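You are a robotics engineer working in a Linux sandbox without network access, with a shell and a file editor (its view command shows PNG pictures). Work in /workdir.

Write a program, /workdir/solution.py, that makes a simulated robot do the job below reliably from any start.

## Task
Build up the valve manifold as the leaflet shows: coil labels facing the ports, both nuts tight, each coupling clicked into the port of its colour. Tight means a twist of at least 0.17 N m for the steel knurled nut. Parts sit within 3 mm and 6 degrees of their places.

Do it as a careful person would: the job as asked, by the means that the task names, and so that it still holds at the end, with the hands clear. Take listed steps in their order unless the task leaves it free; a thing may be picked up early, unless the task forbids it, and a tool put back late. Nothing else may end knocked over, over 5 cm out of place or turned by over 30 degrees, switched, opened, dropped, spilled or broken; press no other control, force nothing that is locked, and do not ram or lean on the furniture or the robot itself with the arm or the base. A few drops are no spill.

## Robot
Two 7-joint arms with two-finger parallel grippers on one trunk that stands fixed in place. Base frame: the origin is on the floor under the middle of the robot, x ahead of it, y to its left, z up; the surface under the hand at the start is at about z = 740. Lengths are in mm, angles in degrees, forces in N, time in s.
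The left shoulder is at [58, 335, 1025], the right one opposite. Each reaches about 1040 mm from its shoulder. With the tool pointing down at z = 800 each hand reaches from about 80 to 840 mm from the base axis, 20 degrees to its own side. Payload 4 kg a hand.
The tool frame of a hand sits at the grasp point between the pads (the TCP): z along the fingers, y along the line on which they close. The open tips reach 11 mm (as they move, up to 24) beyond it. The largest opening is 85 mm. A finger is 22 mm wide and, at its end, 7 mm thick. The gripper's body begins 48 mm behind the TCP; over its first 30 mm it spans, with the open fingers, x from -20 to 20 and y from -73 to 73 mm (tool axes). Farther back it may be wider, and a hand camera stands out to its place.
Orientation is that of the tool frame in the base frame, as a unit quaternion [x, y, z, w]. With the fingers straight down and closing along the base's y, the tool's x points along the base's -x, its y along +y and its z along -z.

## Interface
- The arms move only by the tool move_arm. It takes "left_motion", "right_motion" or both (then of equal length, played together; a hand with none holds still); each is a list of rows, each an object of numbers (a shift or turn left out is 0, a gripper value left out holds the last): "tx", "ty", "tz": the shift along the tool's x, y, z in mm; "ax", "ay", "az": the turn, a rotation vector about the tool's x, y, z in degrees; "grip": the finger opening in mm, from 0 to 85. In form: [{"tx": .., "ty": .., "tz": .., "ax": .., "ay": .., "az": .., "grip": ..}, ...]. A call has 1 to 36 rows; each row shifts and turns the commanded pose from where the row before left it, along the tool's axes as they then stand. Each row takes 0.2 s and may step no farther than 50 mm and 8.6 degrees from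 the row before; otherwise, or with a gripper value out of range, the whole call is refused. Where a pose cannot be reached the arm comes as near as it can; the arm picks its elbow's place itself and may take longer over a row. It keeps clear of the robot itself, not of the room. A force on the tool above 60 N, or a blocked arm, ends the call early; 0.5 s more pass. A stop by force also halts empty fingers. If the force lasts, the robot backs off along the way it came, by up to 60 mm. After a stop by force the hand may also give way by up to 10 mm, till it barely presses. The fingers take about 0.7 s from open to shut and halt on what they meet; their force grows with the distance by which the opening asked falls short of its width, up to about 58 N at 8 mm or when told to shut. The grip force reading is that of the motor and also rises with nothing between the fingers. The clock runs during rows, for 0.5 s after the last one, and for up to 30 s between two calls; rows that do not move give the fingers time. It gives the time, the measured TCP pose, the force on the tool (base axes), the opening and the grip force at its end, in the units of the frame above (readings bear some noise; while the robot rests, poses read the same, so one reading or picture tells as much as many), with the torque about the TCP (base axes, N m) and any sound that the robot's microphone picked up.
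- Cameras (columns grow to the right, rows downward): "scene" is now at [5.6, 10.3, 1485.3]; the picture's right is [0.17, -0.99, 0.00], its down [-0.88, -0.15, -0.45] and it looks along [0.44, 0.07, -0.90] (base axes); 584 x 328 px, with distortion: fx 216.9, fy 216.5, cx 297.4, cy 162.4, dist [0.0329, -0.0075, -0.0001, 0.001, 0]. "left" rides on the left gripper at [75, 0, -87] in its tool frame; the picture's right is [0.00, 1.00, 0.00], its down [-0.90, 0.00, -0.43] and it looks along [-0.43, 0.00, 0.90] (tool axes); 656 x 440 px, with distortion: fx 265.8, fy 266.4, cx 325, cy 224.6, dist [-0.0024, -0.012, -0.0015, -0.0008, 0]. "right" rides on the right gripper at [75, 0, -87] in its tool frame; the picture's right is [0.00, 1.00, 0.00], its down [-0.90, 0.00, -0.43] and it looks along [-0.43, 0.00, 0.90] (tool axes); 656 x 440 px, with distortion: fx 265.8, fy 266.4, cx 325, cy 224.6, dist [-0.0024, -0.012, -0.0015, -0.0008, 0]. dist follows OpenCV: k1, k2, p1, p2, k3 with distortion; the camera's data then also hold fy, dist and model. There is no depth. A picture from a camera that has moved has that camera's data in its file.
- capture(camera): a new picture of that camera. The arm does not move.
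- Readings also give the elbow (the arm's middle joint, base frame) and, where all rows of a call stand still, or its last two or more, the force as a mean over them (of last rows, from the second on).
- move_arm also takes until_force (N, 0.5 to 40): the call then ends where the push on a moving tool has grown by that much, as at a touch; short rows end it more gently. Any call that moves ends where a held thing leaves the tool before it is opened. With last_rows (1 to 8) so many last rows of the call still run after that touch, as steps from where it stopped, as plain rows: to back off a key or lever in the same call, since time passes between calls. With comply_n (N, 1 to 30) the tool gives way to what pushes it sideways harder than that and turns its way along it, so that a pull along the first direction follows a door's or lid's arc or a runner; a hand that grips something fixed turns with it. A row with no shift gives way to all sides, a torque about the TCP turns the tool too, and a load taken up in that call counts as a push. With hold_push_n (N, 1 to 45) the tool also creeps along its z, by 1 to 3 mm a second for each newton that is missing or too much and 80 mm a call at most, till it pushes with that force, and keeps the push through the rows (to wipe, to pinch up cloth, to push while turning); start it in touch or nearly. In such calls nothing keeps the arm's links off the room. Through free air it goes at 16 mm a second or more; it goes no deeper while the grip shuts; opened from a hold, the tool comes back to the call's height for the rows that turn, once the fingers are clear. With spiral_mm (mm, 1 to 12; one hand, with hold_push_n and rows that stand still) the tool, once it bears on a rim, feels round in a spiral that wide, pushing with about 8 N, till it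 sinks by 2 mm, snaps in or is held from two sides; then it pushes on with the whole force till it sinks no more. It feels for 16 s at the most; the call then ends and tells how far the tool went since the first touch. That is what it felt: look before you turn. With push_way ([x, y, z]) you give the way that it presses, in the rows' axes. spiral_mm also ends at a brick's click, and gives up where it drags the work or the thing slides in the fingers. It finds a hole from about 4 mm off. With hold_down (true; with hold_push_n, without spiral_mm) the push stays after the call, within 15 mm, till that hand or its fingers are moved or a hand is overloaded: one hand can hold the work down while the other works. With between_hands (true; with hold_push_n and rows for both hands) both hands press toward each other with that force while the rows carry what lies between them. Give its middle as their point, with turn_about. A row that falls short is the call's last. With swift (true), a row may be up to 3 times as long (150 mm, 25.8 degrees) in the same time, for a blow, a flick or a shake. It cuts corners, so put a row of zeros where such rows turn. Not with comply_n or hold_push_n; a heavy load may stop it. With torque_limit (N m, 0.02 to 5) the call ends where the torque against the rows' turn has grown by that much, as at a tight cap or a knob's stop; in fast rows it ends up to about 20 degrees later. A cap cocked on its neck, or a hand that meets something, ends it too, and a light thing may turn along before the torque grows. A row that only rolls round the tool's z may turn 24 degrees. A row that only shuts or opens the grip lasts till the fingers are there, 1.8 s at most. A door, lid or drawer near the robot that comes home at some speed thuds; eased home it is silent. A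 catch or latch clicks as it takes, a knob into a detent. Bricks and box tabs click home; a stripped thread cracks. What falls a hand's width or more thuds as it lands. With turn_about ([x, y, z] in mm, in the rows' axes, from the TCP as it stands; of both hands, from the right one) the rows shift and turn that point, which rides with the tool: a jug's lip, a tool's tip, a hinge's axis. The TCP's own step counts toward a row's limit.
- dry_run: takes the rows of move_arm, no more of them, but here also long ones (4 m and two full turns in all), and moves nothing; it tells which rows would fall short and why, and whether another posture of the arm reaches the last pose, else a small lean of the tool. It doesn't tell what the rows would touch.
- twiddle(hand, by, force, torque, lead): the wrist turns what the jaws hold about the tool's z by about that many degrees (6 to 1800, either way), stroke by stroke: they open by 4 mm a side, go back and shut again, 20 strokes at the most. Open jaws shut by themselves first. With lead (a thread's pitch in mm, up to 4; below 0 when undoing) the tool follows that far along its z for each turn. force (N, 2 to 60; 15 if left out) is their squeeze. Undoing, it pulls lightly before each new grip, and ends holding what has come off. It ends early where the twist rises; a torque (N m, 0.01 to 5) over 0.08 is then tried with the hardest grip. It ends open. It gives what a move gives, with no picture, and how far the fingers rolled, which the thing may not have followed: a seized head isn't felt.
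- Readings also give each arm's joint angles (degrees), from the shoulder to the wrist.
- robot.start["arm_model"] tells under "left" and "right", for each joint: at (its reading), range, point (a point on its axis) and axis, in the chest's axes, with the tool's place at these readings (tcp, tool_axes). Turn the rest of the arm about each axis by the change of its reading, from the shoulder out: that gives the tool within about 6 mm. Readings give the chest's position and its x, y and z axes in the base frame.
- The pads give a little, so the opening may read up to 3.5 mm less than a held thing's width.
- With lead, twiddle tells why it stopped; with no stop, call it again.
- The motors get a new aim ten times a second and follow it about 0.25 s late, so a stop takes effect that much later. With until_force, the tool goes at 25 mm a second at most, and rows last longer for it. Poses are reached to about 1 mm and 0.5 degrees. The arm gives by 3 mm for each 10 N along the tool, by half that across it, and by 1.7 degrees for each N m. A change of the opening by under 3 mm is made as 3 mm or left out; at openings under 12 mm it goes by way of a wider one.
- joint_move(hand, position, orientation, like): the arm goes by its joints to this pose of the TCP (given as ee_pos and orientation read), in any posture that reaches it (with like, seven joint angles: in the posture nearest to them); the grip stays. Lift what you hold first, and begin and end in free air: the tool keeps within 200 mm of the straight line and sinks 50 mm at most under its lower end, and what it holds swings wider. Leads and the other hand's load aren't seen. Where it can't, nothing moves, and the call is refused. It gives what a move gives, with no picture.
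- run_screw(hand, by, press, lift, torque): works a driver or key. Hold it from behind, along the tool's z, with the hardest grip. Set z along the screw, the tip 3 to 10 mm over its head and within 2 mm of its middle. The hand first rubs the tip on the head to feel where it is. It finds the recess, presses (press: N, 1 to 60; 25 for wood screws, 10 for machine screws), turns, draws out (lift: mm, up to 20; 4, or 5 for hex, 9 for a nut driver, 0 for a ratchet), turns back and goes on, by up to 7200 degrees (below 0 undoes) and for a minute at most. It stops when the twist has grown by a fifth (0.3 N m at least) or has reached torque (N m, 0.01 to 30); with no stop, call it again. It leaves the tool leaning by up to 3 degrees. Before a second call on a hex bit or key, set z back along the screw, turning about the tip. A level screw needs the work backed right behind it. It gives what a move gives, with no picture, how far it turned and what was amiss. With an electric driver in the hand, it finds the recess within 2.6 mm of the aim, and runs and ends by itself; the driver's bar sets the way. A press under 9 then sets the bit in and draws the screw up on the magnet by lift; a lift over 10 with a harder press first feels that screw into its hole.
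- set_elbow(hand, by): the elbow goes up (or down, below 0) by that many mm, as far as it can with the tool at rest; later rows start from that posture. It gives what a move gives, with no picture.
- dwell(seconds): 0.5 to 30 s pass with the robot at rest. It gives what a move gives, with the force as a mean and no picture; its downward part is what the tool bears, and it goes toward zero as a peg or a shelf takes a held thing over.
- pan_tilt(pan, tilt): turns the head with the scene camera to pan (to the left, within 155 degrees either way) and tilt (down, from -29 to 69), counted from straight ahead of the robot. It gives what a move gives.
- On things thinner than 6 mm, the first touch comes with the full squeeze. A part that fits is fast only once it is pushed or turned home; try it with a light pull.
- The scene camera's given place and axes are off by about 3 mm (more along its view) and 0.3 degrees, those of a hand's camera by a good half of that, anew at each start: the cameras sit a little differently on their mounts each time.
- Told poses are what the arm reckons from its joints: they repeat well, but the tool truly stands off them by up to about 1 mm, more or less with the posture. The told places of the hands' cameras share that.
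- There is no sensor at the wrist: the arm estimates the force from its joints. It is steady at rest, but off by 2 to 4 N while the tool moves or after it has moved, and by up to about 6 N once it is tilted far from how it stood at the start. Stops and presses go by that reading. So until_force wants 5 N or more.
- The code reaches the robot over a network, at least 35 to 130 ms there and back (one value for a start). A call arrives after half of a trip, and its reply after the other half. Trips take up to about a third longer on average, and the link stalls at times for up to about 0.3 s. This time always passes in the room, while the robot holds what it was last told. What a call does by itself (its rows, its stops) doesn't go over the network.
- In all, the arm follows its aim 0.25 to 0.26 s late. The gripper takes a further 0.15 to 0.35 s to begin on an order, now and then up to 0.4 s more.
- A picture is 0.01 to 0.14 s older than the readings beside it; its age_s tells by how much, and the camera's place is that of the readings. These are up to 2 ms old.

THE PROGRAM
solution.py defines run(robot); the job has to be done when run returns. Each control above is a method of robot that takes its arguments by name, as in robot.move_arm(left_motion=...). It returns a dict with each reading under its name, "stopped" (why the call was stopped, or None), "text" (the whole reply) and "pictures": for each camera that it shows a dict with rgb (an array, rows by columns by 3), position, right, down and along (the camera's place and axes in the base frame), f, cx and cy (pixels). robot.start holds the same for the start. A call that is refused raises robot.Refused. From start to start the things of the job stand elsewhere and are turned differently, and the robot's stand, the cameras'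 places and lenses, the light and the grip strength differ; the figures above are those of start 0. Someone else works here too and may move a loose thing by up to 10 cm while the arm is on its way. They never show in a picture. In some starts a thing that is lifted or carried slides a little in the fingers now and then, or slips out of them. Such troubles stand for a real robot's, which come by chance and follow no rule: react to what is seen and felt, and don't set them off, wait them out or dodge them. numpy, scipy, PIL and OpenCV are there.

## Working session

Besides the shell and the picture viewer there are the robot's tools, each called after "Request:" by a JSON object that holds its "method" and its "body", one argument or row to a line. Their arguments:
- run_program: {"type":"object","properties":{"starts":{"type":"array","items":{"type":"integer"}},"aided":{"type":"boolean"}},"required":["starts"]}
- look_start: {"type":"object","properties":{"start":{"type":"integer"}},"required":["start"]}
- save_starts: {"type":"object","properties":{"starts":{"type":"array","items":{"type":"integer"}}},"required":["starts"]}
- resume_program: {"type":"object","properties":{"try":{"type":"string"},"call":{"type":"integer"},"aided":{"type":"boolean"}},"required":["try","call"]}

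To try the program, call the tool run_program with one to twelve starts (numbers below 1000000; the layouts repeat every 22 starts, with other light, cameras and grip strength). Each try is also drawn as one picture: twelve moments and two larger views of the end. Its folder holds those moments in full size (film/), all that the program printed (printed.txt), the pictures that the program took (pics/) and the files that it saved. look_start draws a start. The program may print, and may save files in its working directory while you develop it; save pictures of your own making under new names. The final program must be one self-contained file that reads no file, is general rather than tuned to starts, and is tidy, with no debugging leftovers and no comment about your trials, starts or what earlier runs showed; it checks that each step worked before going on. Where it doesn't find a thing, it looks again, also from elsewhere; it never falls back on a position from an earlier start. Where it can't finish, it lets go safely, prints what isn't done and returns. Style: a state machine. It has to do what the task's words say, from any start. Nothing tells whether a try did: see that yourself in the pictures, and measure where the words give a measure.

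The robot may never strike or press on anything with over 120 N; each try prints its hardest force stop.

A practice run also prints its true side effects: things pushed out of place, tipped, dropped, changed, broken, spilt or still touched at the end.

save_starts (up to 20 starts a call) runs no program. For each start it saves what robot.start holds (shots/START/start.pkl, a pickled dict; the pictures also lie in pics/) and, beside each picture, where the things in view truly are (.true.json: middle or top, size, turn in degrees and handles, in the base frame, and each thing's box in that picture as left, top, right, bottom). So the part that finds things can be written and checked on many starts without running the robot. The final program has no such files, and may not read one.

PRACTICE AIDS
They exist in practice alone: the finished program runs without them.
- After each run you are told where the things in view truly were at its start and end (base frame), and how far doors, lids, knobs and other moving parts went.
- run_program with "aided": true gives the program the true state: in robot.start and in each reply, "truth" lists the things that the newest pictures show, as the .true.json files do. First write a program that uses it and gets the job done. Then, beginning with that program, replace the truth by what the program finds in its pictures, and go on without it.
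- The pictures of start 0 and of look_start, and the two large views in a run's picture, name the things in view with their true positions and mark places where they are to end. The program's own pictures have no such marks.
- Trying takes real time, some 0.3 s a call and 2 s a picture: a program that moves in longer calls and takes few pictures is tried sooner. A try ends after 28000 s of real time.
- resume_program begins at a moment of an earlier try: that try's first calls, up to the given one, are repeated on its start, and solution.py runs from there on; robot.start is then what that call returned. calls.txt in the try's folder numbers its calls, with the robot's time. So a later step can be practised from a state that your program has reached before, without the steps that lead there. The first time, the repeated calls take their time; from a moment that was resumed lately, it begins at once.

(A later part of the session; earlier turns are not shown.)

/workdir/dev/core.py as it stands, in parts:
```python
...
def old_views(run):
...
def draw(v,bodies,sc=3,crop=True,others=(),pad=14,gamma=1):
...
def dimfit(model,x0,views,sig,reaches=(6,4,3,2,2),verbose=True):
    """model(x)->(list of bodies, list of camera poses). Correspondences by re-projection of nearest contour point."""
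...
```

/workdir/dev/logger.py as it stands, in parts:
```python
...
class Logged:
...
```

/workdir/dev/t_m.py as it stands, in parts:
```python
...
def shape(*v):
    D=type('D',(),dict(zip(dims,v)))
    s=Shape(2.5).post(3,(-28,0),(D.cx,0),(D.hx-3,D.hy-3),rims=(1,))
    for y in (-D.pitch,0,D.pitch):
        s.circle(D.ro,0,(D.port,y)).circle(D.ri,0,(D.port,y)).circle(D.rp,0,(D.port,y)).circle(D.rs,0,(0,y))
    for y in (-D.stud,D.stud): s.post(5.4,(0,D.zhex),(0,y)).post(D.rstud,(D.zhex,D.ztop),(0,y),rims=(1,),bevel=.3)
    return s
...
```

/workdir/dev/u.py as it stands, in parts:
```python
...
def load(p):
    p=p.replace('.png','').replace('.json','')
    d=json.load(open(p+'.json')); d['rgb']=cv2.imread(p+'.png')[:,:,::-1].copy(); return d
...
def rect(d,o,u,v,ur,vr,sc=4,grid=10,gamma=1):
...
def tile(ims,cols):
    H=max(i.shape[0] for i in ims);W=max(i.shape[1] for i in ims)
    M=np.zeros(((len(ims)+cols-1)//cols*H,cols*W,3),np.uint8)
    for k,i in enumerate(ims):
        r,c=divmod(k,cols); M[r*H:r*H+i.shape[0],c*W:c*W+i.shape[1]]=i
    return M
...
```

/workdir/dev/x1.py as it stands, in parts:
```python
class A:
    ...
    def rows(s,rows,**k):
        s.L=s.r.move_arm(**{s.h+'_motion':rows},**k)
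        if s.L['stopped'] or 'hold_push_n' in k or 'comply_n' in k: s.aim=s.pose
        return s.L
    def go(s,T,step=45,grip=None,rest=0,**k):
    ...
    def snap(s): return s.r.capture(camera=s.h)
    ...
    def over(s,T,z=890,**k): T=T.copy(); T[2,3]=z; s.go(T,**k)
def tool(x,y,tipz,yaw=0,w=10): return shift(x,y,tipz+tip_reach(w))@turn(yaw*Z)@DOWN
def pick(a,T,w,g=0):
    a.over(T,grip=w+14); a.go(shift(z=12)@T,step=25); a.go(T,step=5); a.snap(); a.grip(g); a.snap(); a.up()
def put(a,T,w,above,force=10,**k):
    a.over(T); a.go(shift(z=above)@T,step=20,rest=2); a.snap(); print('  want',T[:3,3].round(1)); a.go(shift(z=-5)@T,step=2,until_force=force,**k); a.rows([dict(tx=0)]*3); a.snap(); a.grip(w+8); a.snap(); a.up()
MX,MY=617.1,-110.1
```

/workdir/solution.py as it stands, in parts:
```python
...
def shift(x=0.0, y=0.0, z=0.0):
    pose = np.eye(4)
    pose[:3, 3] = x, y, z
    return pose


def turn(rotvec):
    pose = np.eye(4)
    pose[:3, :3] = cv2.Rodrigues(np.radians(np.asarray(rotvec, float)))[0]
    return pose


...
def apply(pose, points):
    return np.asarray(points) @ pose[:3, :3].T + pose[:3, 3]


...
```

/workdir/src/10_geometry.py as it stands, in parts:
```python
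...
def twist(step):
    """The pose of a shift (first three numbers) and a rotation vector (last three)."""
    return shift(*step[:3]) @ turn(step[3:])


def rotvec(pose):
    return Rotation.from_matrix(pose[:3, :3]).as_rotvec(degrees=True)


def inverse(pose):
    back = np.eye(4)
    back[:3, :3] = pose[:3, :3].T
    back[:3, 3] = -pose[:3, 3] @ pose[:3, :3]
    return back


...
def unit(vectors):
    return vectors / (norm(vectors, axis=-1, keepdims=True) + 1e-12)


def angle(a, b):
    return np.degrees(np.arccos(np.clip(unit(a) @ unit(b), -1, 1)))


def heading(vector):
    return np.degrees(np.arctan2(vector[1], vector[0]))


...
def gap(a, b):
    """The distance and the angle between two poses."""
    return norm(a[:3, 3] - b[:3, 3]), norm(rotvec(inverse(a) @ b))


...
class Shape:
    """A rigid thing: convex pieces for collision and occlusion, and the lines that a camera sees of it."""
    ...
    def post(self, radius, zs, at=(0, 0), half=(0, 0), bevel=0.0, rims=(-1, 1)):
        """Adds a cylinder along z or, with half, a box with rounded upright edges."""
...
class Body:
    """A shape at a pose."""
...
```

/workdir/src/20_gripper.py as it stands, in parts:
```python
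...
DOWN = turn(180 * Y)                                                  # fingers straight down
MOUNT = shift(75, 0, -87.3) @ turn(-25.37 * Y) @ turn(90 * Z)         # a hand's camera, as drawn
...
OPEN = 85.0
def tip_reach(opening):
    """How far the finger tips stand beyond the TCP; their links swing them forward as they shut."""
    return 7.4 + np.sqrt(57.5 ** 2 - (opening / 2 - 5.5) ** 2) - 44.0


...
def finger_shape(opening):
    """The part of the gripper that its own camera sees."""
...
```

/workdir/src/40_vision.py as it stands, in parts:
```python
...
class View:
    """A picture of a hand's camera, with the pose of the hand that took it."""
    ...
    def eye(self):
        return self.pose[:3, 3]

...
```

```bash
cd /workdir; cat > dev/short.sh <<'E'
#!/bin/bash
sed -e 's/ j=\[[^]]*\]//; s/ rt=[0-9.]*//; s/: the force on the tool changed by as much as was asked; the commanded pose now lies on the row.s line, as far along as the tool got/ TOUCH/; s/ (right hand)//; s/ (left hand)//; s/^ *//' | grep -v capture | cut -c1-${1:-260}
E
chmod +x dev/short.sh; (head -10 runs/006_start0/printed.txt; grep -A2 want runs/006_start0/printed.txt) | dev/short.sh
```

```text
#1 t=1.7  l {5} p=[400.4,449.6,1050.7] yaw=-0.1 tilt=0.3 F=[1.5,0.8,0.0] T=[-0.3,0.17,0.02] o=85.2 g=0.1
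#2 t=3.6  r {6} p=[499.8,-259.8,800.1] yaw=0.0 tilt=0.2 F=[-1.7,0.3,-0.3] T=[-0.01,-0.11,0.08] o=10.4 g=0.1
#3 t=5.4  r {6} p=[500.4,-259.3,765.3] yaw=0.0 tilt=0.2 F=[-0.7,0.3,1.0] T=[0.05,-0.16,0.22] o=10.4 g=0.1
#4 t=7.9  r {22,until_force: 6} p=[500.3,-259.2,764.0] yaw=0.0 tilt=0.2 F=[-1.4,-0.4,0.9] T=[0.18,-0.18,0.13] o=10.4 g=0.0 stopped in row 9 TOUCH
#5 t=9.0  r {3} p=[500.5,-259.2,764.0] yaw=0.0 tilt=0.2 F=[-1.0,-0.4,0.2] T=[0.19,-0.17,0.14] o=10.4 g=0.1
#6 t=10.3  r {4} p=[500.5,-259.2,764.0] yaw=0.0 tilt=0.2 F=[-0.9,-0.4,0.1] T=[0.2,-0.17,0.13] o=10.4 g=0.0
#7 t=11.7  r {4} p=[500.5,-259.2,765.2] yaw=0.0 tilt=0.2 F=[-1.3,-1.2,-0.3] T=[0.33,-0.16,0.12] o=10.4 g=0.0
#8 t=13.0  r {4} p=[500.7,-259.3,766.2] yaw=0.0 tilt=0.2 F=[-0.3,-0.4,0.2] T=[0.21,-0.03,0.15] o=10.4 g=0.0
#9 t=14.4  r {4} p=[500.7,-259.2,767.0] yaw=0.0 tilt=0.2 F=[-0.2,1.1,0.3] T=[0.0,0.03,0.11] o=10.4 g=0.1
#10 t=15.7  r {4} p=[500.6,-259.2,767.0] yaw=0.0 tilt=0.2 F=[-0.2,1.1,0.3] T=[0.0,0.04,0.11] o=10.4 g=0.0
want [ 617.1 -164.1  797.9]
#22 t=29.3  r {10,until_force: 10} p=[618.1,-164.4,798.6] yaw=0.0 tilt=0.1 F=[-3.4,-1.1,9.1] T=[0.05,-0.01,0.19] o=10.0 g=57.7
#23 t=30.4  r {3} p=[618.2,-164.3,798.6] yaw=0.0 tilt=0.1 F=[-3.2,-1.1,8.9] T=[0.05,-0.01,0.19] o=10.0 g=57.1
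--
want [ 617.1 -109.1  797.9]
#38 t=46.0  r {10,until_force: 10} p=[617.9,-110.0,799.2] yaw=0.0 tilt=0.2 F=[-0.3,0.6,0.3] T=[0.02,-0.24,0.15] o=10.0 g=57.7 stopped in row 10 TOUCH
#39 t=47.2  r {3} p=[618.0,-110.0,799.2] yaw=0.0 tilt=0.2 F=[-0.1,0.6,0.2] T=[0.01,-0.25,0.15] o=10.0 g=57.9
--
want [617.1 -54.3 797.9]
#54 t=63.4  r {10,until_force: 10} p=[616.9,-54.6,805.8] yaw=0.0 tilt=0.0 F=[-1.0,0.0,-0.8] T=[-0.01,-0.23,0.2] o=10.0 g=57.7 stopped in row 8 TOUCH
#55 t=64.5  r {3} p=[617.1,-54.3,806.0] yaw=0.0 tilt=0.2 F=[0.1,0.9,-0.2] T=[-0.08,-0.15,0.21] o=10.0 g=57.4
--
want [ 617.1 -164.1  815.9]
#70 t=82.3  r {19,until_force: 10} p=[616.8,-163.6,816.1] yaw=0.0 tilt=0.1 F=[-4.0,-1.1,7.1] T=[0.02,-0.2,0.24] o=14.8 g=57.5
#71 t=83.4  r {3} p=[616.8,-163.6,816.1] yaw=0.0 tilt=0.2 F=[-4.2,-1.1,7.2] T=[0.01,-0.22,0.24] o=14.8 g=57.4
--
want [ 617.1 -109.1  815.9]
#86 t=103.5  r {19,until_force: 10} p=[616.7,-109.2,817.1] yaw=0.0 tilt=0.2 F=[-1.2,-0.5,2.6] T=[0.14,-0.13,0.26] o=14.8 g=57.6 stopped in row 19 TOUCH
#87 t=104.6  r {3} p=[616.8,-109.2,817.1] yaw=0.0 tilt=0.2 F=[-1.0,-0.4,2.3] T=[0.14,-0.13,0.26] o=14.8 g=58.0
--
want [617.1 -54.3 815.9]
#102 t=122.1  r {19,until_force: 10} p=[616.7,-54.2,819.2] yaw=0.0 tilt=0.3 F=[-1.5,0.6,-2.0] T=[-0.09,-0.11,0.22] o=14.8 g=57.4 stopped in row 19 TOUCH
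#103 t=123.2  r {3} p=[616.7,-54.0,819.4] yaw=0.0 tilt=0.4 F=[-1.1,-0.8,-1.7] T=[-0.18,-0.15,0.21] o=14.8 g=57.4
```

```bash
cd /workdir; sed -i 's/return 7.4 + np.sqrt/return 10.6 + np.sqrt/' src/20_gripper.py
cat src/*.py dev/logger.py dev/x1.py > solution.py; cat >> solution.py <<'E'
def run(robot):
    r=Logged(robot); a=A(r,'right')
    for (x,y,yaw),k,off,gy,py in zip(((458,-354,10),(421,-99,101),(652,-322,-7)),(-1,0,1),(0,1,1.8),(-170,-79,-7),(-180,-180,0)):
        p=apply(shift(x,y)@turn(yaw*Z),[0,-6.5,0])
        a.over(tool(500,-200,0,-90))
        pick(a,tool(p[0],p[1],740+18,gy,32),32); put(a,tool(MX,MY+54*k+off,770+18,py,32),32,50,15)
    a.over(tool(600,-110,0,-90))
    T=shift(736,-33,746)@turn(30*X)@turn(-91*Z)@DOWN@shift(z=-24)
    T=shift(736,-33,746)@turn(-1*Z)@turn(30*X)@turn(-90*Z)@DOWN@shift(6,0,-21.5)
    pick(a,T,26)
    T2=shift(700,-110)@turn(1*Z)@shift(-736,33)@T
    put(a,T2,26,10,8)
    pick(a,tool(700,-110,742,-90,26),26)
    put(a,tool(MX,MY,770+36+2,-90,26),26,28,15)
    a.over(tool(500,-110,0,-90))
    pick(a,tool(479,-28.2,746,-90,24),24)
    T=tool(MX,MY+98,770+58+6,-90,24)
    a.over(T); a.go(shift(z=5)@T,step=20,rest=2); a.snap(); print('  want',T[:3,3].round(1)); a.go(shift(z=-8)@T,step=1,until_force=6); a.rows([dict(tx=0)]*3); a.snap()
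    for i in range(4):
        a.L=r.twiddle(hand='right',by=1200,force=15,torque=0.3,lead=1.0); a.snap()
E
```

```text
(no output)
```

Request:
{"method": "resume_program", "body": {
  "try": "runs/006_start0",
  "call": 108,
  "aided": true
}}

```text
start 0: the program ran to its end; ended at 468 s after 106 calls; force stops 0; side effects: none; picture: runs/007_start0/film.png
truly, at the start (base frame, mm): valve plunger middle [488.0, -152.0, 758.0], turned 24.0 degrees; brass core tube middle [417.0, 117.0, 765.0], turned 82.0 degrees; black solenoid coil middle [652.0, -322.0, 758.0], turned -7.0 degrees; valve plunger middle [625.0, 49.0, 758.0], turned 47.0 degrees; brass core tube middle [427.0, 0.0, 765.0], turned 38.0 degrees; black solenoid coil middle [458.0, -354.0, 758.0], turned 10.0 degrees; valve plunger middle [519.0, -90.0, 758.0], turned -125.0 degrees; brass core tube middle [472.0, 33.0, 765.0], turned 2.0 degrees; black solenoid coil middle [421.0, -99.0, 758.0], turned 101.0 degrees; red clamp bar middle [736.0, -33.0, 746.0], turned -91.0 degrees; blue outlet coupling middle [675.0, 199.0, 748.0], turned 142.0 degrees; red outlet coupling middle [624.0, 133.0, 748.0], turned -93.0 degrees; green outlet coupling middle [464.0, 305.0, 748.0], turned -61.0 degrees; steel knurled nut middle [479.0, -28.0, 748.0], turned 47.0 degrees; steel knurled nut middle [631.0, -475.0, 748.0], turned 13.0 degrees; valve parts holder middle [555.0, 145.0, 749.0], turned -90.0 degrees
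truly, at the end (base frame, mm): valve plunger middle [617.0, -164.0, 774.0], turned 24.0 degrees; brass core tube middle [617.0, -165.0, 790.0], turned 76.0 degrees; black solenoid coil middle [617.0, -49.0, 788.0], turned 0.0 degrees; valve plunger middle [617.0, -56.0, 774.0], turned 57.0 degrees; brass core tube middle [617.0, -111.0, 790.0], turned 37.0 degrees; black solenoid coil middle [617.0, -158.0, 788.0], turned 1.0 degrees; valve plunger middle [617.0, -110.0, 774.0], turned -124.0 degrees; brass core tube middle [617.0, -55.0, 790.0], turned 0.0 degrees; black solenoid coil middle [617.0, -105.0, 788.0], turned 0.0 degrees; red clamp bar middle [617.0, -110.0, 814.0], turned -90.0 degrees; blue outlet coupling middle [675.0, 199.0, 748.0], turned 142.0 degrees; red outlet coupling middle [624.0, 133.0, 748.0], turned -93.0 degrees; green outlet coupling middle [464.0, 305.0, 748.0], turned -61.0 degrees; steel knurled nut middle [617.0, -12.0, 826.0], turned 78.0 degrees; steel knurled nut middle [631.0, -475.0, 748.0], turned 13.0 degrees; valve parts holder middle [555.0, 145.0, 749.0], turned -90.0 degrees
0] rt=0.8
   #88 t=247.2  r {3} p=[478.2,-29.0,770.1] yaw=-89.7 tilt=0.1 F=[-1.3,-0.2,1.7] T=[0.14,-0.16,0.25] o=38.4 g=0.0 j=[26,48,-16,91,18,43,40] rt=0.6
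   #89 capture right pic25
   #90 t=248.4  r {1} p=[478.2,-29.0,770.3] yaw=-89.7 tilt=0.1 F=[-1.2,-0.9,1.3] T=[0.21,-0.17,0.25] o=23.1 g=57.3 j=[26,48,-16,91,18,43,40] rt=0.9
   #91 capture right pic26
   #92 t=250.0  r {5} p=[478.0,-28.8,890.8] yaw=-89.7 tilt=0.3 F=[-0.8,-2.2,-0.3] T=[0.31,-0.07,0.03] o=23.1 g=58.0 j=[24,38,-20,85,14,59,43] rt=1.6
   #93 t=251.3  r {4} p=[616.3,-12.6,890.5] yaw=-89.6 tilt=0.2 F=[-0.5,1.2,0.9] T=[-0.14,-0.21,0.03] o=23.1 g=57.8 j=[23,54,-18,51,15,76,53] rt=1.6
   #94 t=252.7  r {4} p=[615.7,-12.9,863.6] yaw=-89.7 tilt=0.1 F=[0.6,-0.1,-1.0] T=[0.19,0.13,0.06] o=23.1 g=57.7 j=[22,56,-18,54,16,73,53] rt=1.3
   #95 capture right pic27
  want [617.1 -12.1 857.7]
   #96 t=255.9  r {13,until_force: 6} p=[616.9,-12.8,854.3] yaw=-89.7 tilt=0.1 F=[-1.3,-1.2,1.3] T=[0.3,-0.3,0.14] o=23.1 g=57.2 j=[22,56,-18,54,16,72,52] rt=2.9 stopped in row 13 (right hand): the force on the tool changed by as much as was asked; the commanded pose now lies on the row's line, as far along as the tool got
   #97 t=257.1  r {3} p=[616.9,-12.8,854.3] yaw=-89.7 tilt=0.3 F=[0.5,-1.6,0.9] T=[0.31,-0.28,0.16] o=23.1 g=57.5 j=[22,56,-18,54,16,72,52] rt=1.0
   #98 capture right pic28
   #99 t=320.0 twiddle r {by: 1200,force: 15,torque: 0.3,lead: 1.0} p=[617.0,-12.3,851.9] yaw=29.4 tilt=0.6 F=[-1.3,0.1,1.3] T=[-0.02,-0.16,0.13] o=35.2 g=0.0 j=[42,57,32,55,-28,74,-165] rt=51.5 fingers rolled: 960.0 strokes: 6
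   #100 capture right pic29
   #101 t=391.6 twiddle r {by: 1200,force: 15,torque: 0.3,lead: 1.0} p=[617.5,-11.8,850.3] yaw=39.7 tilt=0.6 F=[-1.5,-1.1,1.4] T=[0.25,-0.22,0.06] o=35.2 g=0.0 j=[42,57,31,56,-26,73,-156] rt=63.9 fingers rolled: 890.0 strokes: 6
   #102 capture right pic30
   #103 t=456.3 twiddle r {by: 1200,force: 15,torque: 0.3,lead: 1.0} p=[616.5,-12.3,849.7] yaw=-171.1 tilt=1.2 F=[-1.1,-0.7,1.7] T=[0.11,-0.28,0.15] o=35.2 g=0.0 j=[30,54,-1,56,2,68,-22] rt=79.8 fingers rolled: 604.0 strokes: 6 stopped: the twist at the wrist rose to the torque asked for
   #104 capture right pic31
   #105 t=468.2 twiddle r {by: 1200,force: 15,torque: 0.3,lead: 1.0} p=[616.4,-12.2,849.8] yaw=-177.1 tilt=1.2 F=[-0.7,-0.3,1.2] T=[0.23,-0.26,0.21] o=35.2 g=0.1 j=[30,54,0,56,0,68,-27] rt=16.1 fingers rolled: 1.0 strokes: 2 stopped: the twist at the wrist rose to the torque asked for
   #106 capture right pic32
```

```bash
cd /workdir; (grep -A2 want runs/007_start0/printed.txt) | dev/short.sh | head -20;  python3 - <<'E'
import cv2,glob,sys; sys.path.insert(0,'dev'); import u
p=sorted(f for f in glob.glob('runs/007_start0/pics/*.png')); print(len(p),p[:4])
p=p[-33:]
cv2.imwrite('view/a.png',u.tile([cv2.imread(p[i])[40:,80:576] for i in (2,12,14,16,22,23,27,28,31)],3))
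E
```

```text
want [ 617.1 -164.1  811.1]
#12 t=146.4  r {28,until_force: 15} p=[617.9,-163.6,813.6] yaw=-180.1 tilt=0.0 F=[-4.4,0.7,12.4] T=[0.02,0.04,0.13] o=40.0 g=57.2
#13 t=147.6  r {3} p=[618.0,-163.4,813.6] yaw=-180.1 tilt=0.1 F=[-3.7,-0.4,10.2] T=[0.25,0.15,0.06] o=40.0 g=56.7
--
want [ 617.1 -109.1  811.1]
#29 t=172.2  r {28,until_force: 15} p=[617.7,-108.9,813.0] yaw=-179.7 tilt=0.2 F=[-3.8,-1.1,11.7] T=[0.03,0.27,0.25] o=40.0 g=58.2
#30 t=173.4  r {3} p=[617.8,-108.8,813.0] yaw=-179.7 tilt=0.2 F=[-3.7,-1.0,11.8] T=[0.02,0.26,0.25] o=40.0 g=58.2
--
want [617.1 -54.3 811.1]
#46 t=199.0  r {28,until_force: 15} p=[617.5,-53.9,813.2] yaw=-0.0 tilt=0.4 F=[-1.0,-0.2,2.4] T=[0.21,0.17,0.24] o=40.0 g=57.4 stopped in row 28 TOUCH
#47 t=200.2  r {3} p=[617.5,-53.9,813.2] yaw=-0.0 tilt=0.4 F=[-0.8,-0.2,2.2] T=[0.21,0.16,0.24] o=40.0 g=58.2
--
want [ 700.  -115.6  767.6]
#63 t=219.0  r {8,until_force: 8} p=[699.9,-115.4,767.1] yaw=-90.3 tilt=29.9 F=[0.5,-0.4,1.7] T=[0.26,-0.02,0.26] o=26.0 g=57.5 stopped in row 8 TOUCH
#64 t=220.2  r {3} p=[699.0,-115.5,767.2] yaw=-90.3 tilt=29.9 F=[0.1,1.3,0.7] T=[-0.18,0.01,0.13] o=26.0 g=57.4
--
want [ 617.1 -110.1  831.6]
#79 t=238.0  r {17,until_force: 15} p=[616.8,-110.0,832.1] yaw=-89.7 tilt=0.2 F=[-2.4,-0.3,8.2] T=[0.14,0.14,0.25] o=26.0 g=58.1
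#80 t=239.1  r {3} p=[616.8,-110.0,832.1] yaw=-89.7 tilt=0.2 F=[-2.2,-0.2,8.4] T=[0.13,0.2,0.24] o=26.0 g=57.9
--
34 ['runs/007_start0/pics/129_right.png', 'runs/007_start0/pics/135_right.png', 'runs/007_start0/pics/138_right.png', 'runs/007_start0/pics/142_right.png']
```

View /workdir/view/a.png

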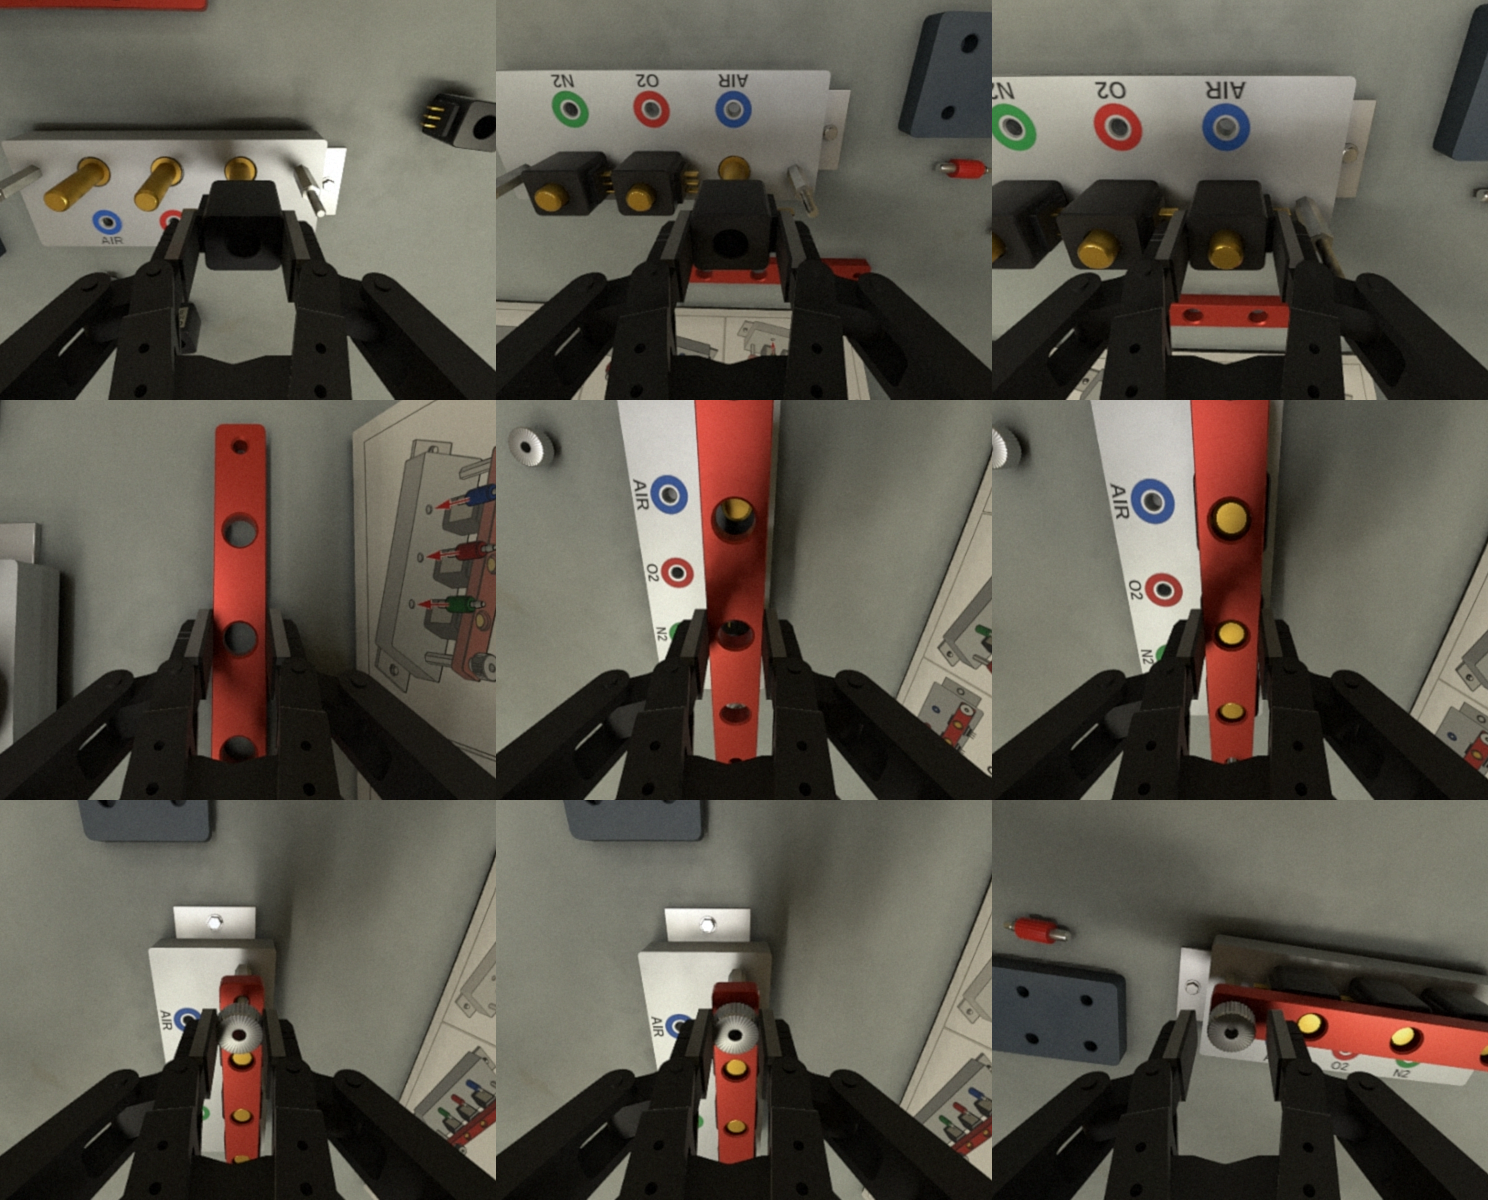

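```bash
cd /workdir
cat > dev/t_k.py <<'E'
from core import *
import pickle
st=pickle.load(open('shots/0/start.pkl','rb'))
log=pickle.load(open('runs/005_start0/log.pkl','rb'))
def fk(m,q):
    T=shift(0,0,1024.9); P=[];A=[]
    for p,a,d in zip(np.array(m['point']),np.array(m['axis']),q-np.array(m['at'])):
        P.append(apply(T,p));A.append(T[:3,:3]@a); T=T@shift(*p)@turn(a*d)@shift(*-p)
    E=shift(*m['tcp']); E[:3,:3]=np.array(m['tool_axes']).T; T=T@E
    A=np.array(A); return T,np.vstack([np.cross(A,T[:3,3]-np.array(P)).T*np.pi/180,A.T])
def sim(m,q,rows,W):
    T=fk(m,q)[0]
    for r in rows:
        T=T@twist([r.get(k,0) for k in ('tx','ty','tz','ax','ay','az')])
        for it in range(3):
            E,J=fk(m,q); e=np.r_[T[:3,3]-E[:3,3],rotvec(T@inverse(E))]; q=q+W*(J.T@np.linalg.solve((J*W)@J.T+1e-4*np.eye(6),e))
    return q
for h,rows,q0,q1,p,o in log:
    if np.abs(np.subtract(q0,q1)).max()>12:
        print(h,np.array(q1).round(0),np.subtract(q1,q0).round(0),(sim(st['arm_model'][h],np.array(q0),rows,np.ones(7))-q1).round(1))
E
python3 dev/t_k.py
```

```text
left [-66.  15. -68.  98.  15.  76. 176.] [-47.  -8. -21.  17.  -2.  -6.  22.] [15.1 -5.7 22.2  0.2 -7.4 -1.3  8.2]
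right [  4.  48. -39.  72.  30.  71. 137.] [ 14.  19.   7.  -6.   9. -12.  -9.] [ 0.   0.1 -0.   0.1  0.  -0.2 -0.1]
right [  7.  50. -28.  67.  22.  68. 100.] [  2.  -4.  10.   3.  -9.  -4. -40.] [-0.1 -0.1 -0.2  0.1  0.2 -0.1  0.1]
right [ 11.  46. -17.  72.  14.  64.  60.] [  4.  -4.  10.   4.  -9.  -4. -40.] [-0.1  0.1 -0.1  0.   0.1 -0.1  0.3]
right [18. 43. -6. 75.  5. 62. 20.] [  6.  -3.  11.   4.  -9.  -3. -40.] [ 0.   0.1  0.  -0.1 -0.   0.2  0.1]
right [ 26.  43.   5.  75.  -4.  62. -20.] [  8.  -0.  12.   0.  -8.   0. -41.] [-0.2  0.  -0.1 -0.  -0.3  0.1  0.3]
right [ 32.  45.  16.  72. -13.  64. -60.] [  6.   2.  11.  -3.  -9.   3. -40.] [ 0.3 -0.   0.2  0.1  0.2 -0.   0.3]
right [  37.   48.   27.   69.  -21.   68. -100.] [  5.   3.  11.  -4.  -8.   3. -40.] [ 0.1  0.2  0.2 -0.3 -0.2  0.4 -0.1]
right [ 25.  42.   6.  63.  -4.  76. -20.] [-12.  -6. -21.  -6.  17.   8.  80.] [-0.1 -0.1  0.3  0.2 -0.4 -0.1  0.4]
right [ 14.  43. -16.  63.  11.  76.  62.] [-11.   1. -22.  -0.  14.   0.  82.] [ 0.4 -0.2  0.5  0.1 -0.  -0.1 -0.4]
right [  6.  46. -36.  62.  26.  79. 142.] [ -8.   3. -21.  -0.  15.   3.  81.] [ 0.1  0.2  0.2 -0.2 -0.1  0.1 -0. ]
right [  7.  55. -34.  58.  28.  75. 144.] [  8.  10.   2. -23.   1.  12.   3.] [ 0.  -0.2  0.1  0.3 -0.1 -0.3 -0.1]
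right [ 41.  34.  -3. 100.  56.  31.  90.] [ 34. -19.  31.  44.  29. -46. -54.] [-4.8  0.4 -7.   0.   5.1  2.8 -3.2]
right [ 28.  24.  10. 121.  73.   8.  89.] [-13. -10.  14.  20.  16. -24.  -1.] [-1.3  0.1 -2.  -0.5 -1.   1.2  1.2]
right [ 54.  40.  48. 124.  61. -18.  92.] [ 26.  16.  38.   3. -12. -25.   3.] [ 0.2  0.2  0.7  0.1  1.2 -0.9 -0.7]
right [ 26.  24.   8. 120.  71.   9.  92.] [-28. -16. -40.  -4.  10.  27.  -0.] [ 1.7 -0.4  2.   0.3 -5.6 -0.9  5.6]
right [ -9.  18. -38. 109.  13.  58. 146.] [-36.  -6. -46. -11. -58.  49.  54.] [-1.6  0.9 -2.3 -0.4  1.3  0.5 -1.3]
right [ 12.  42. -32.  80.  23.  65. 132.] [ 21.  23.   6. -28.  10.   6. -13.] [ 0.2  0.2  0.2 -0.3 -0.1  0.2 -0.1]
right [ 19.  40. -20.  80.  14.  63.  94.] [  7.  -2.  12.  -0.  -9.  -2. -39.] [-0.6  0.2 -0.8  0.   0.4  0.  -0.2]
right [ 24.  38. -12.  80.   8.  62.  63.] [  5.  -1.   9.   0.  -6.  -1. -30.] [ 0.1 -0.   0.3  0.  -0.1 -0.1  0.4]
right [ 37.  38.  12.  80.  -8.  63. -14.] [ 13.   0.  24.  -1. -16.   1. -77.] [-0.3 -0.3 -0.6  0.7  0.4 -0.7 -0.2]
right [ 49.  40.  33.  82. -22.  65. -88.] [ 12.   2.  21.   1. -14.   2. -74.] [ 0.2  0.3  0.9 -0.2 -0.9  0.4  0.8]
```

```bash
cd /workdir
cat > src/50_arm.py <<'E'
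# ---------------------------------------------------------------- the arms

ROW_KEYS = ("tx", "ty", "tz", "ax", "ay", "az")
ROW_TURN = 8.2
MOST_ROWS = 36


def lean_and_spin(pose):
    """A tool's orientation as a spin about the vertical followed by a lean (a level rotation vector)."""
    lean = unit(np.cross(-Z, pose[:3, 2])) * angle(-Z, pose[:3, 2])
    return lean, heading((turn(-lean) @ pose @ DOWN)[:3, 0])


def tool_pose(position, lean, spin):
    return shift(*position) @ turn(lean) @ turn(spin * Z) @ DOWN


def straight(start, goal, step):
    """Poses along the straight way from start to goal, each at most one row from the last."""
    move, rotation = goal[:3, 3] - start[:3, 3], rotvec(inverse(start) @ goal)
    count = int(max(1, np.ceil(norm(move) / step), np.ceil(norm(rotation) / ROW_TURN)))
    return [shift(*move * k / count) @ start @ turn(rotation * k / count) for k in range(1, count + 1)]


class Kinematics:
    """Foresees how an arm's joints follow the tool."""

    def __init__(self, model, chest):
        self.chest = chest
        self.at, self.limits, self.points, self.axes = (np.array(model[key], float)
                                                        for key in ("at", "range", "point", "axis"))
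        self.tool = shift(*model["tcp"])
        self.tool[:3, :3] = Rotation.from_matrix(np.transpose(model["tool_axes"])).as_matrix()
        self.shoulder = apply(chest, self.points[1])
        self.upper, self.fore, self.hand = norm(np.diff([*self.points[[1, 3, 5]], model["tcp"]], axis=0), axis=1)

    def forward(self, joints):
        """The tool's pose, its rates of change with the joints, and the elbow's place."""
        frame, points, axes = self.chest, [], []
        for point, axis, change in zip(self.points, self.axes, joints - self.at):
            points.append(apply(frame, point))
            axes.append(frame[:3, :3] @ axis)
            link = turn(axis * change)
            link[:3, 3] = point - link[:3, :3] @ point
            frame = frame @ link
        tool = frame @ self.tool
        return tool, np.vstack([np.radians(np.cross(axes, tool[:3, 3] - points)).T, np.transpose(axes)]), points[3]

    def follow(self, joints, poses):
        """The joints after these poses, each reached with the least joint motion; None if the arm would bind."""
        tool, rates, _ = self.forward(joints)
        margin = np.array([4, 4, 4, 8, 4, 3, 4])
        low, high = np.minimum(self.limits[:, 0] + margin, joints - 1), np.maximum(self.limits[:, 1] - margin, joints + 1)
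        for pose in poses:
            before = joints
            for _ in range(3):
                error = np.r_[pose[:3, 3] - tool[:3, 3], rotvec(pose @ inverse(tool))]
                if norm(error) < 0.5:
                    break
                joints = joints + rates.T @ np.linalg.solve(rates @ rates.T + 1e-4 * np.eye(6), error)
                tool, rates, elbow = self.forward(joints)
                if elbow[2] < self.shoulder[2] + 40:
                    return None
            if (joints < low).any() or (joints > high).any() or np.abs(joints - before).max() > 28:
                return None
        return joints

    def strain(self, pose):
        """A quick measure of how awkward a pose is with the elbow up: 0 if easy, inf if out of reach."""
        wrist = pose[:3, 3] - self.hand * pose[:3, 2] - self.shoulder
        span, spare = norm(wrist), self.upper + self.fore - norm(wrist + 70 * Z)
        if spare < 6 or not 300 < span < self.upper + self.fore - 6:
            return np.inf
        out = wrist / span
        sag = np.arccos((self.fore ** 2 + span ** 2 - self.upper ** 2) / (2 * self.fore * span))
        below = unit(out * out[2] - Z)
        forearm = out * np.cos(sag) + below * np.sin(sag)
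        bend = angle(forearm, pose[:3, 2])
        inward = (below * np.cos(sag) - out * np.sin(sag)) @ pose[:3, 2] / np.sin(np.radians(bend) + 1e-9)
        if not 20 < bend < 106 or inward < -0.35:
            return np.inf
        return max(0, 25 - spare) / 10 + max(0, 35 - bend) / 10 + max(0, 0.3 - inward) * 2

    def bearing(self, point):
        return heading(point - self.shoulder)


class Link:
    """The robot, and its newest readings."""

    def __init__(self, robot):
        self.robot, self.readings = robot, dict(robot.start)

    def call(self, control, **arguments):
        reply = getattr(self.robot, control)(**arguments)
        self.readings.update(reply)
        return reply


class Arm:
    def __init__(self, link, name):
        self.link, self.name = link, name
        chest = shift(*link.readings["chest position"])
        chest[:3, :3] = np.transpose(link.readings["chest axes"])
        self.kinematics = Kinematics(link.readings["arm_model"][name], chest)
        self.side = np.sign(self.kinematics.shoulder[1])
        self.mount = MOUNT            # the camera's pose on the hand, refined by calibration
        self.aim = self.pose          # where the rows given so far have sent the tool
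        self.heard = ""

    def reading(self, what):
        return np.array(self.link.readings[f"{self.name}_{what}"], float)

    @property
    def pose(self):
        pose = shift(*self.reading("ee_pos"))
        pose[:3, :3] = Rotation.from_quat(self.reading("orientation")).as_matrix()
        return pose

    @property
    def joints(self):
        return self.reading("joint angles")

    @property
    def opening(self):
        return float(np.clip(self.reading("opening"), 0, OPEN))

    def send(self, rows, **options):
        """Plays the rows; returns why they were stopped, or None."""
        stopped = None
        for first in range(0, len(rows), MOST_ROWS):
            reply = self.link.call("move_arm", **{f"{self.name}_motion": rows[first:first + MOST_ROWS]}, **options)
            stopped, self.heard = reply["stopped"], self.heard + reply["text"]
            if stopped:
                break
        if stopped or "hold_push_n" in options or "comply_n" in options:
            self.aim = self.pose
        return stopped

    def follow(self, poses, grip=None, rest=0, **options):
        rows = []
        for pose in poses:
            step, self.aim = inverse(self.aim) @ pose, pose
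            rows.append(dict(zip(ROW_KEYS, np.r_[step[:3, 3], rotvec(step)].round(4).tolist())))
        if grip is not None:
            rows[0]["grip"] = float(grip)
        return self.send(rows + [{"tz": 0.0}] * rest, **options)

    def go(self, goal, step=30.0, **options):
        return self.follow(straight(self.aim, goal, step), **options)

    def rise(self, height, step=20.0, **options):
        return self.go(shift(z=height) @ self.aim, step, **options)

    def settle(self, goal, within=0.4, tries=3):
        """Nudges the tool, in free air, till it reads close to the goal; the joints stick a little."""
        for _ in range(tries):
            off = self.pose[:3, 3] - goal[:3, 3]
            if norm(off[:2]) < within and abs(off[2]) < 3 * within and gap(self.pose, goal)[1] < within:
                break
            self.aim = self.pose
            self.go(goal, rest=1)
        self.aim = goal

    def grip(self, opening):
        return self.send([{"grip": float(np.clip(opening, 0, OPEN))}])

    def look(self):
        picture = self.link.call("capture", camera=self.name)["pictures"][self.name]
        return View(picture, self, self.pose, self.opening)


E
cat > dev/t_l.py <<'E'
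from core import *
import pickle
def calls(run):
    f=open(run+'/calls.pkl','rb'); o=[]
    while True:
        try: o.append(pickle.load(f))
        except EOFError: return o
s=set()
for r in ('runs/006_start0','runs/007_start0'):
    for n,k,L in calls(r):
        for t in L.get('truth',[]):
            if 'leaf' in t['name'] : s.add(str(t))
        if n=='capture': cap=L
print(s); print({k:v for k,v in cap.items() if k!='truth'})
V,c=old_views('runs/005_start0'); W,c2=old_views('runs/004_start0')
M=MOUNT@twist([2.971,-0.028,-2.2,-0.187,0.018,-0.139]); c['right'].mount=M; c2['right'].mount=M
# pads
vs=[V[n] for n in V if int(n[:3])<=92]
for v in vs: v.tool=np.eye(4); v.fingers=Body(finger_shape(85),shift(z=900))
def model(x):
    s=Shape(1.5)
    for side in (-1,1): s.post(.1,(-27,x[0]),(x[4],side*(x[1]+x[2])/2+x[5]),(x[3]-.1,(x[2]-x[1])/2-.1),rims=(1,))
    return [Body(s,np.eye(4))],[M]*len(vs)
x,e=dimfit(model,[7.4,42.6,49.05,11,0,0],vs,[1]*6,(3,2,2)); print(x,e)
a=draw(vs[0],model(x)[0],4,gamma=.6)
# leaflet
V,c=old_views('runs/005_start0'); c['right'].mount=M
def tri(obs):
    A=np.zeros((3,3));b=np.zeros(3)
    for v,p in obs:
        K=np.array([[v.focal[0],0,v.centre[0]],[0,v.focal[1],v.centre[1]],[0,0,1]])
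        d=unit(v.pose[:3,:3]@np.r_[cv2.undistortPoints(np.array([[p]],float),K,v.lens).ravel(),1]); P=np.eye(3)-np.outer(d,d); A+=P;b+=P@v.eye
    return np.linalg.solve(A,b)
f=lambda x,y:(655-x/1.4,439-y/1.4)
print('TL',tri([(W['003_right'],f(228,151)),(W['008_right'],f(1000-918,228))]))
print('TR',tri([(W['003_right'],f(798,153)),(W['010_right'],f(793,861-616))]))
print('BR',tri([(W['003_right'],f(820,587)),(W['019_right'],f(1644-918,1781-1232))]))
ims=[]
for s in (0,3,5,11,14,21):
    d=u.load(f'shots/{s}/pics/000_scene'); ims.append(u.rect(d,[0,0,740],[0,-1,0],[-1,0,0],(-600,800),(-1150,-100),.43,100))
cv2.imwrite('view/a.png',u.tile([a,u.tile(ims,3)],1)[a.shape[0]*0:,:][np.r_[0:a.shape[0],904:1808]])
E
python3 dev/t_l.py
```

```text
{"{'name': 'manifold leaflet', 'centre': [888.0, -138.0, 873.0], 'size': [420.0, 193.0, 265.0], 'yaw': -92.0, 'tilt': 0, 'foot_top_z': [740.0, 1005.0]}"}
{'stopped': None, 'text': 'taken', 'taken': ''}
3 5216 mad 0.304
2 5216 mad 0.268
2 5184 mad 0.271
[ 7.71 42.63 49.56 10.91 -0.18  0.22] [0.69 0.31 0.35 0.08 0.54 0.02]
TL [ 947.76   69.87 1004.51]
TR [ 938.35 -352.91 1004.22]
BR [ 828.8  -410.78  663.67]
```

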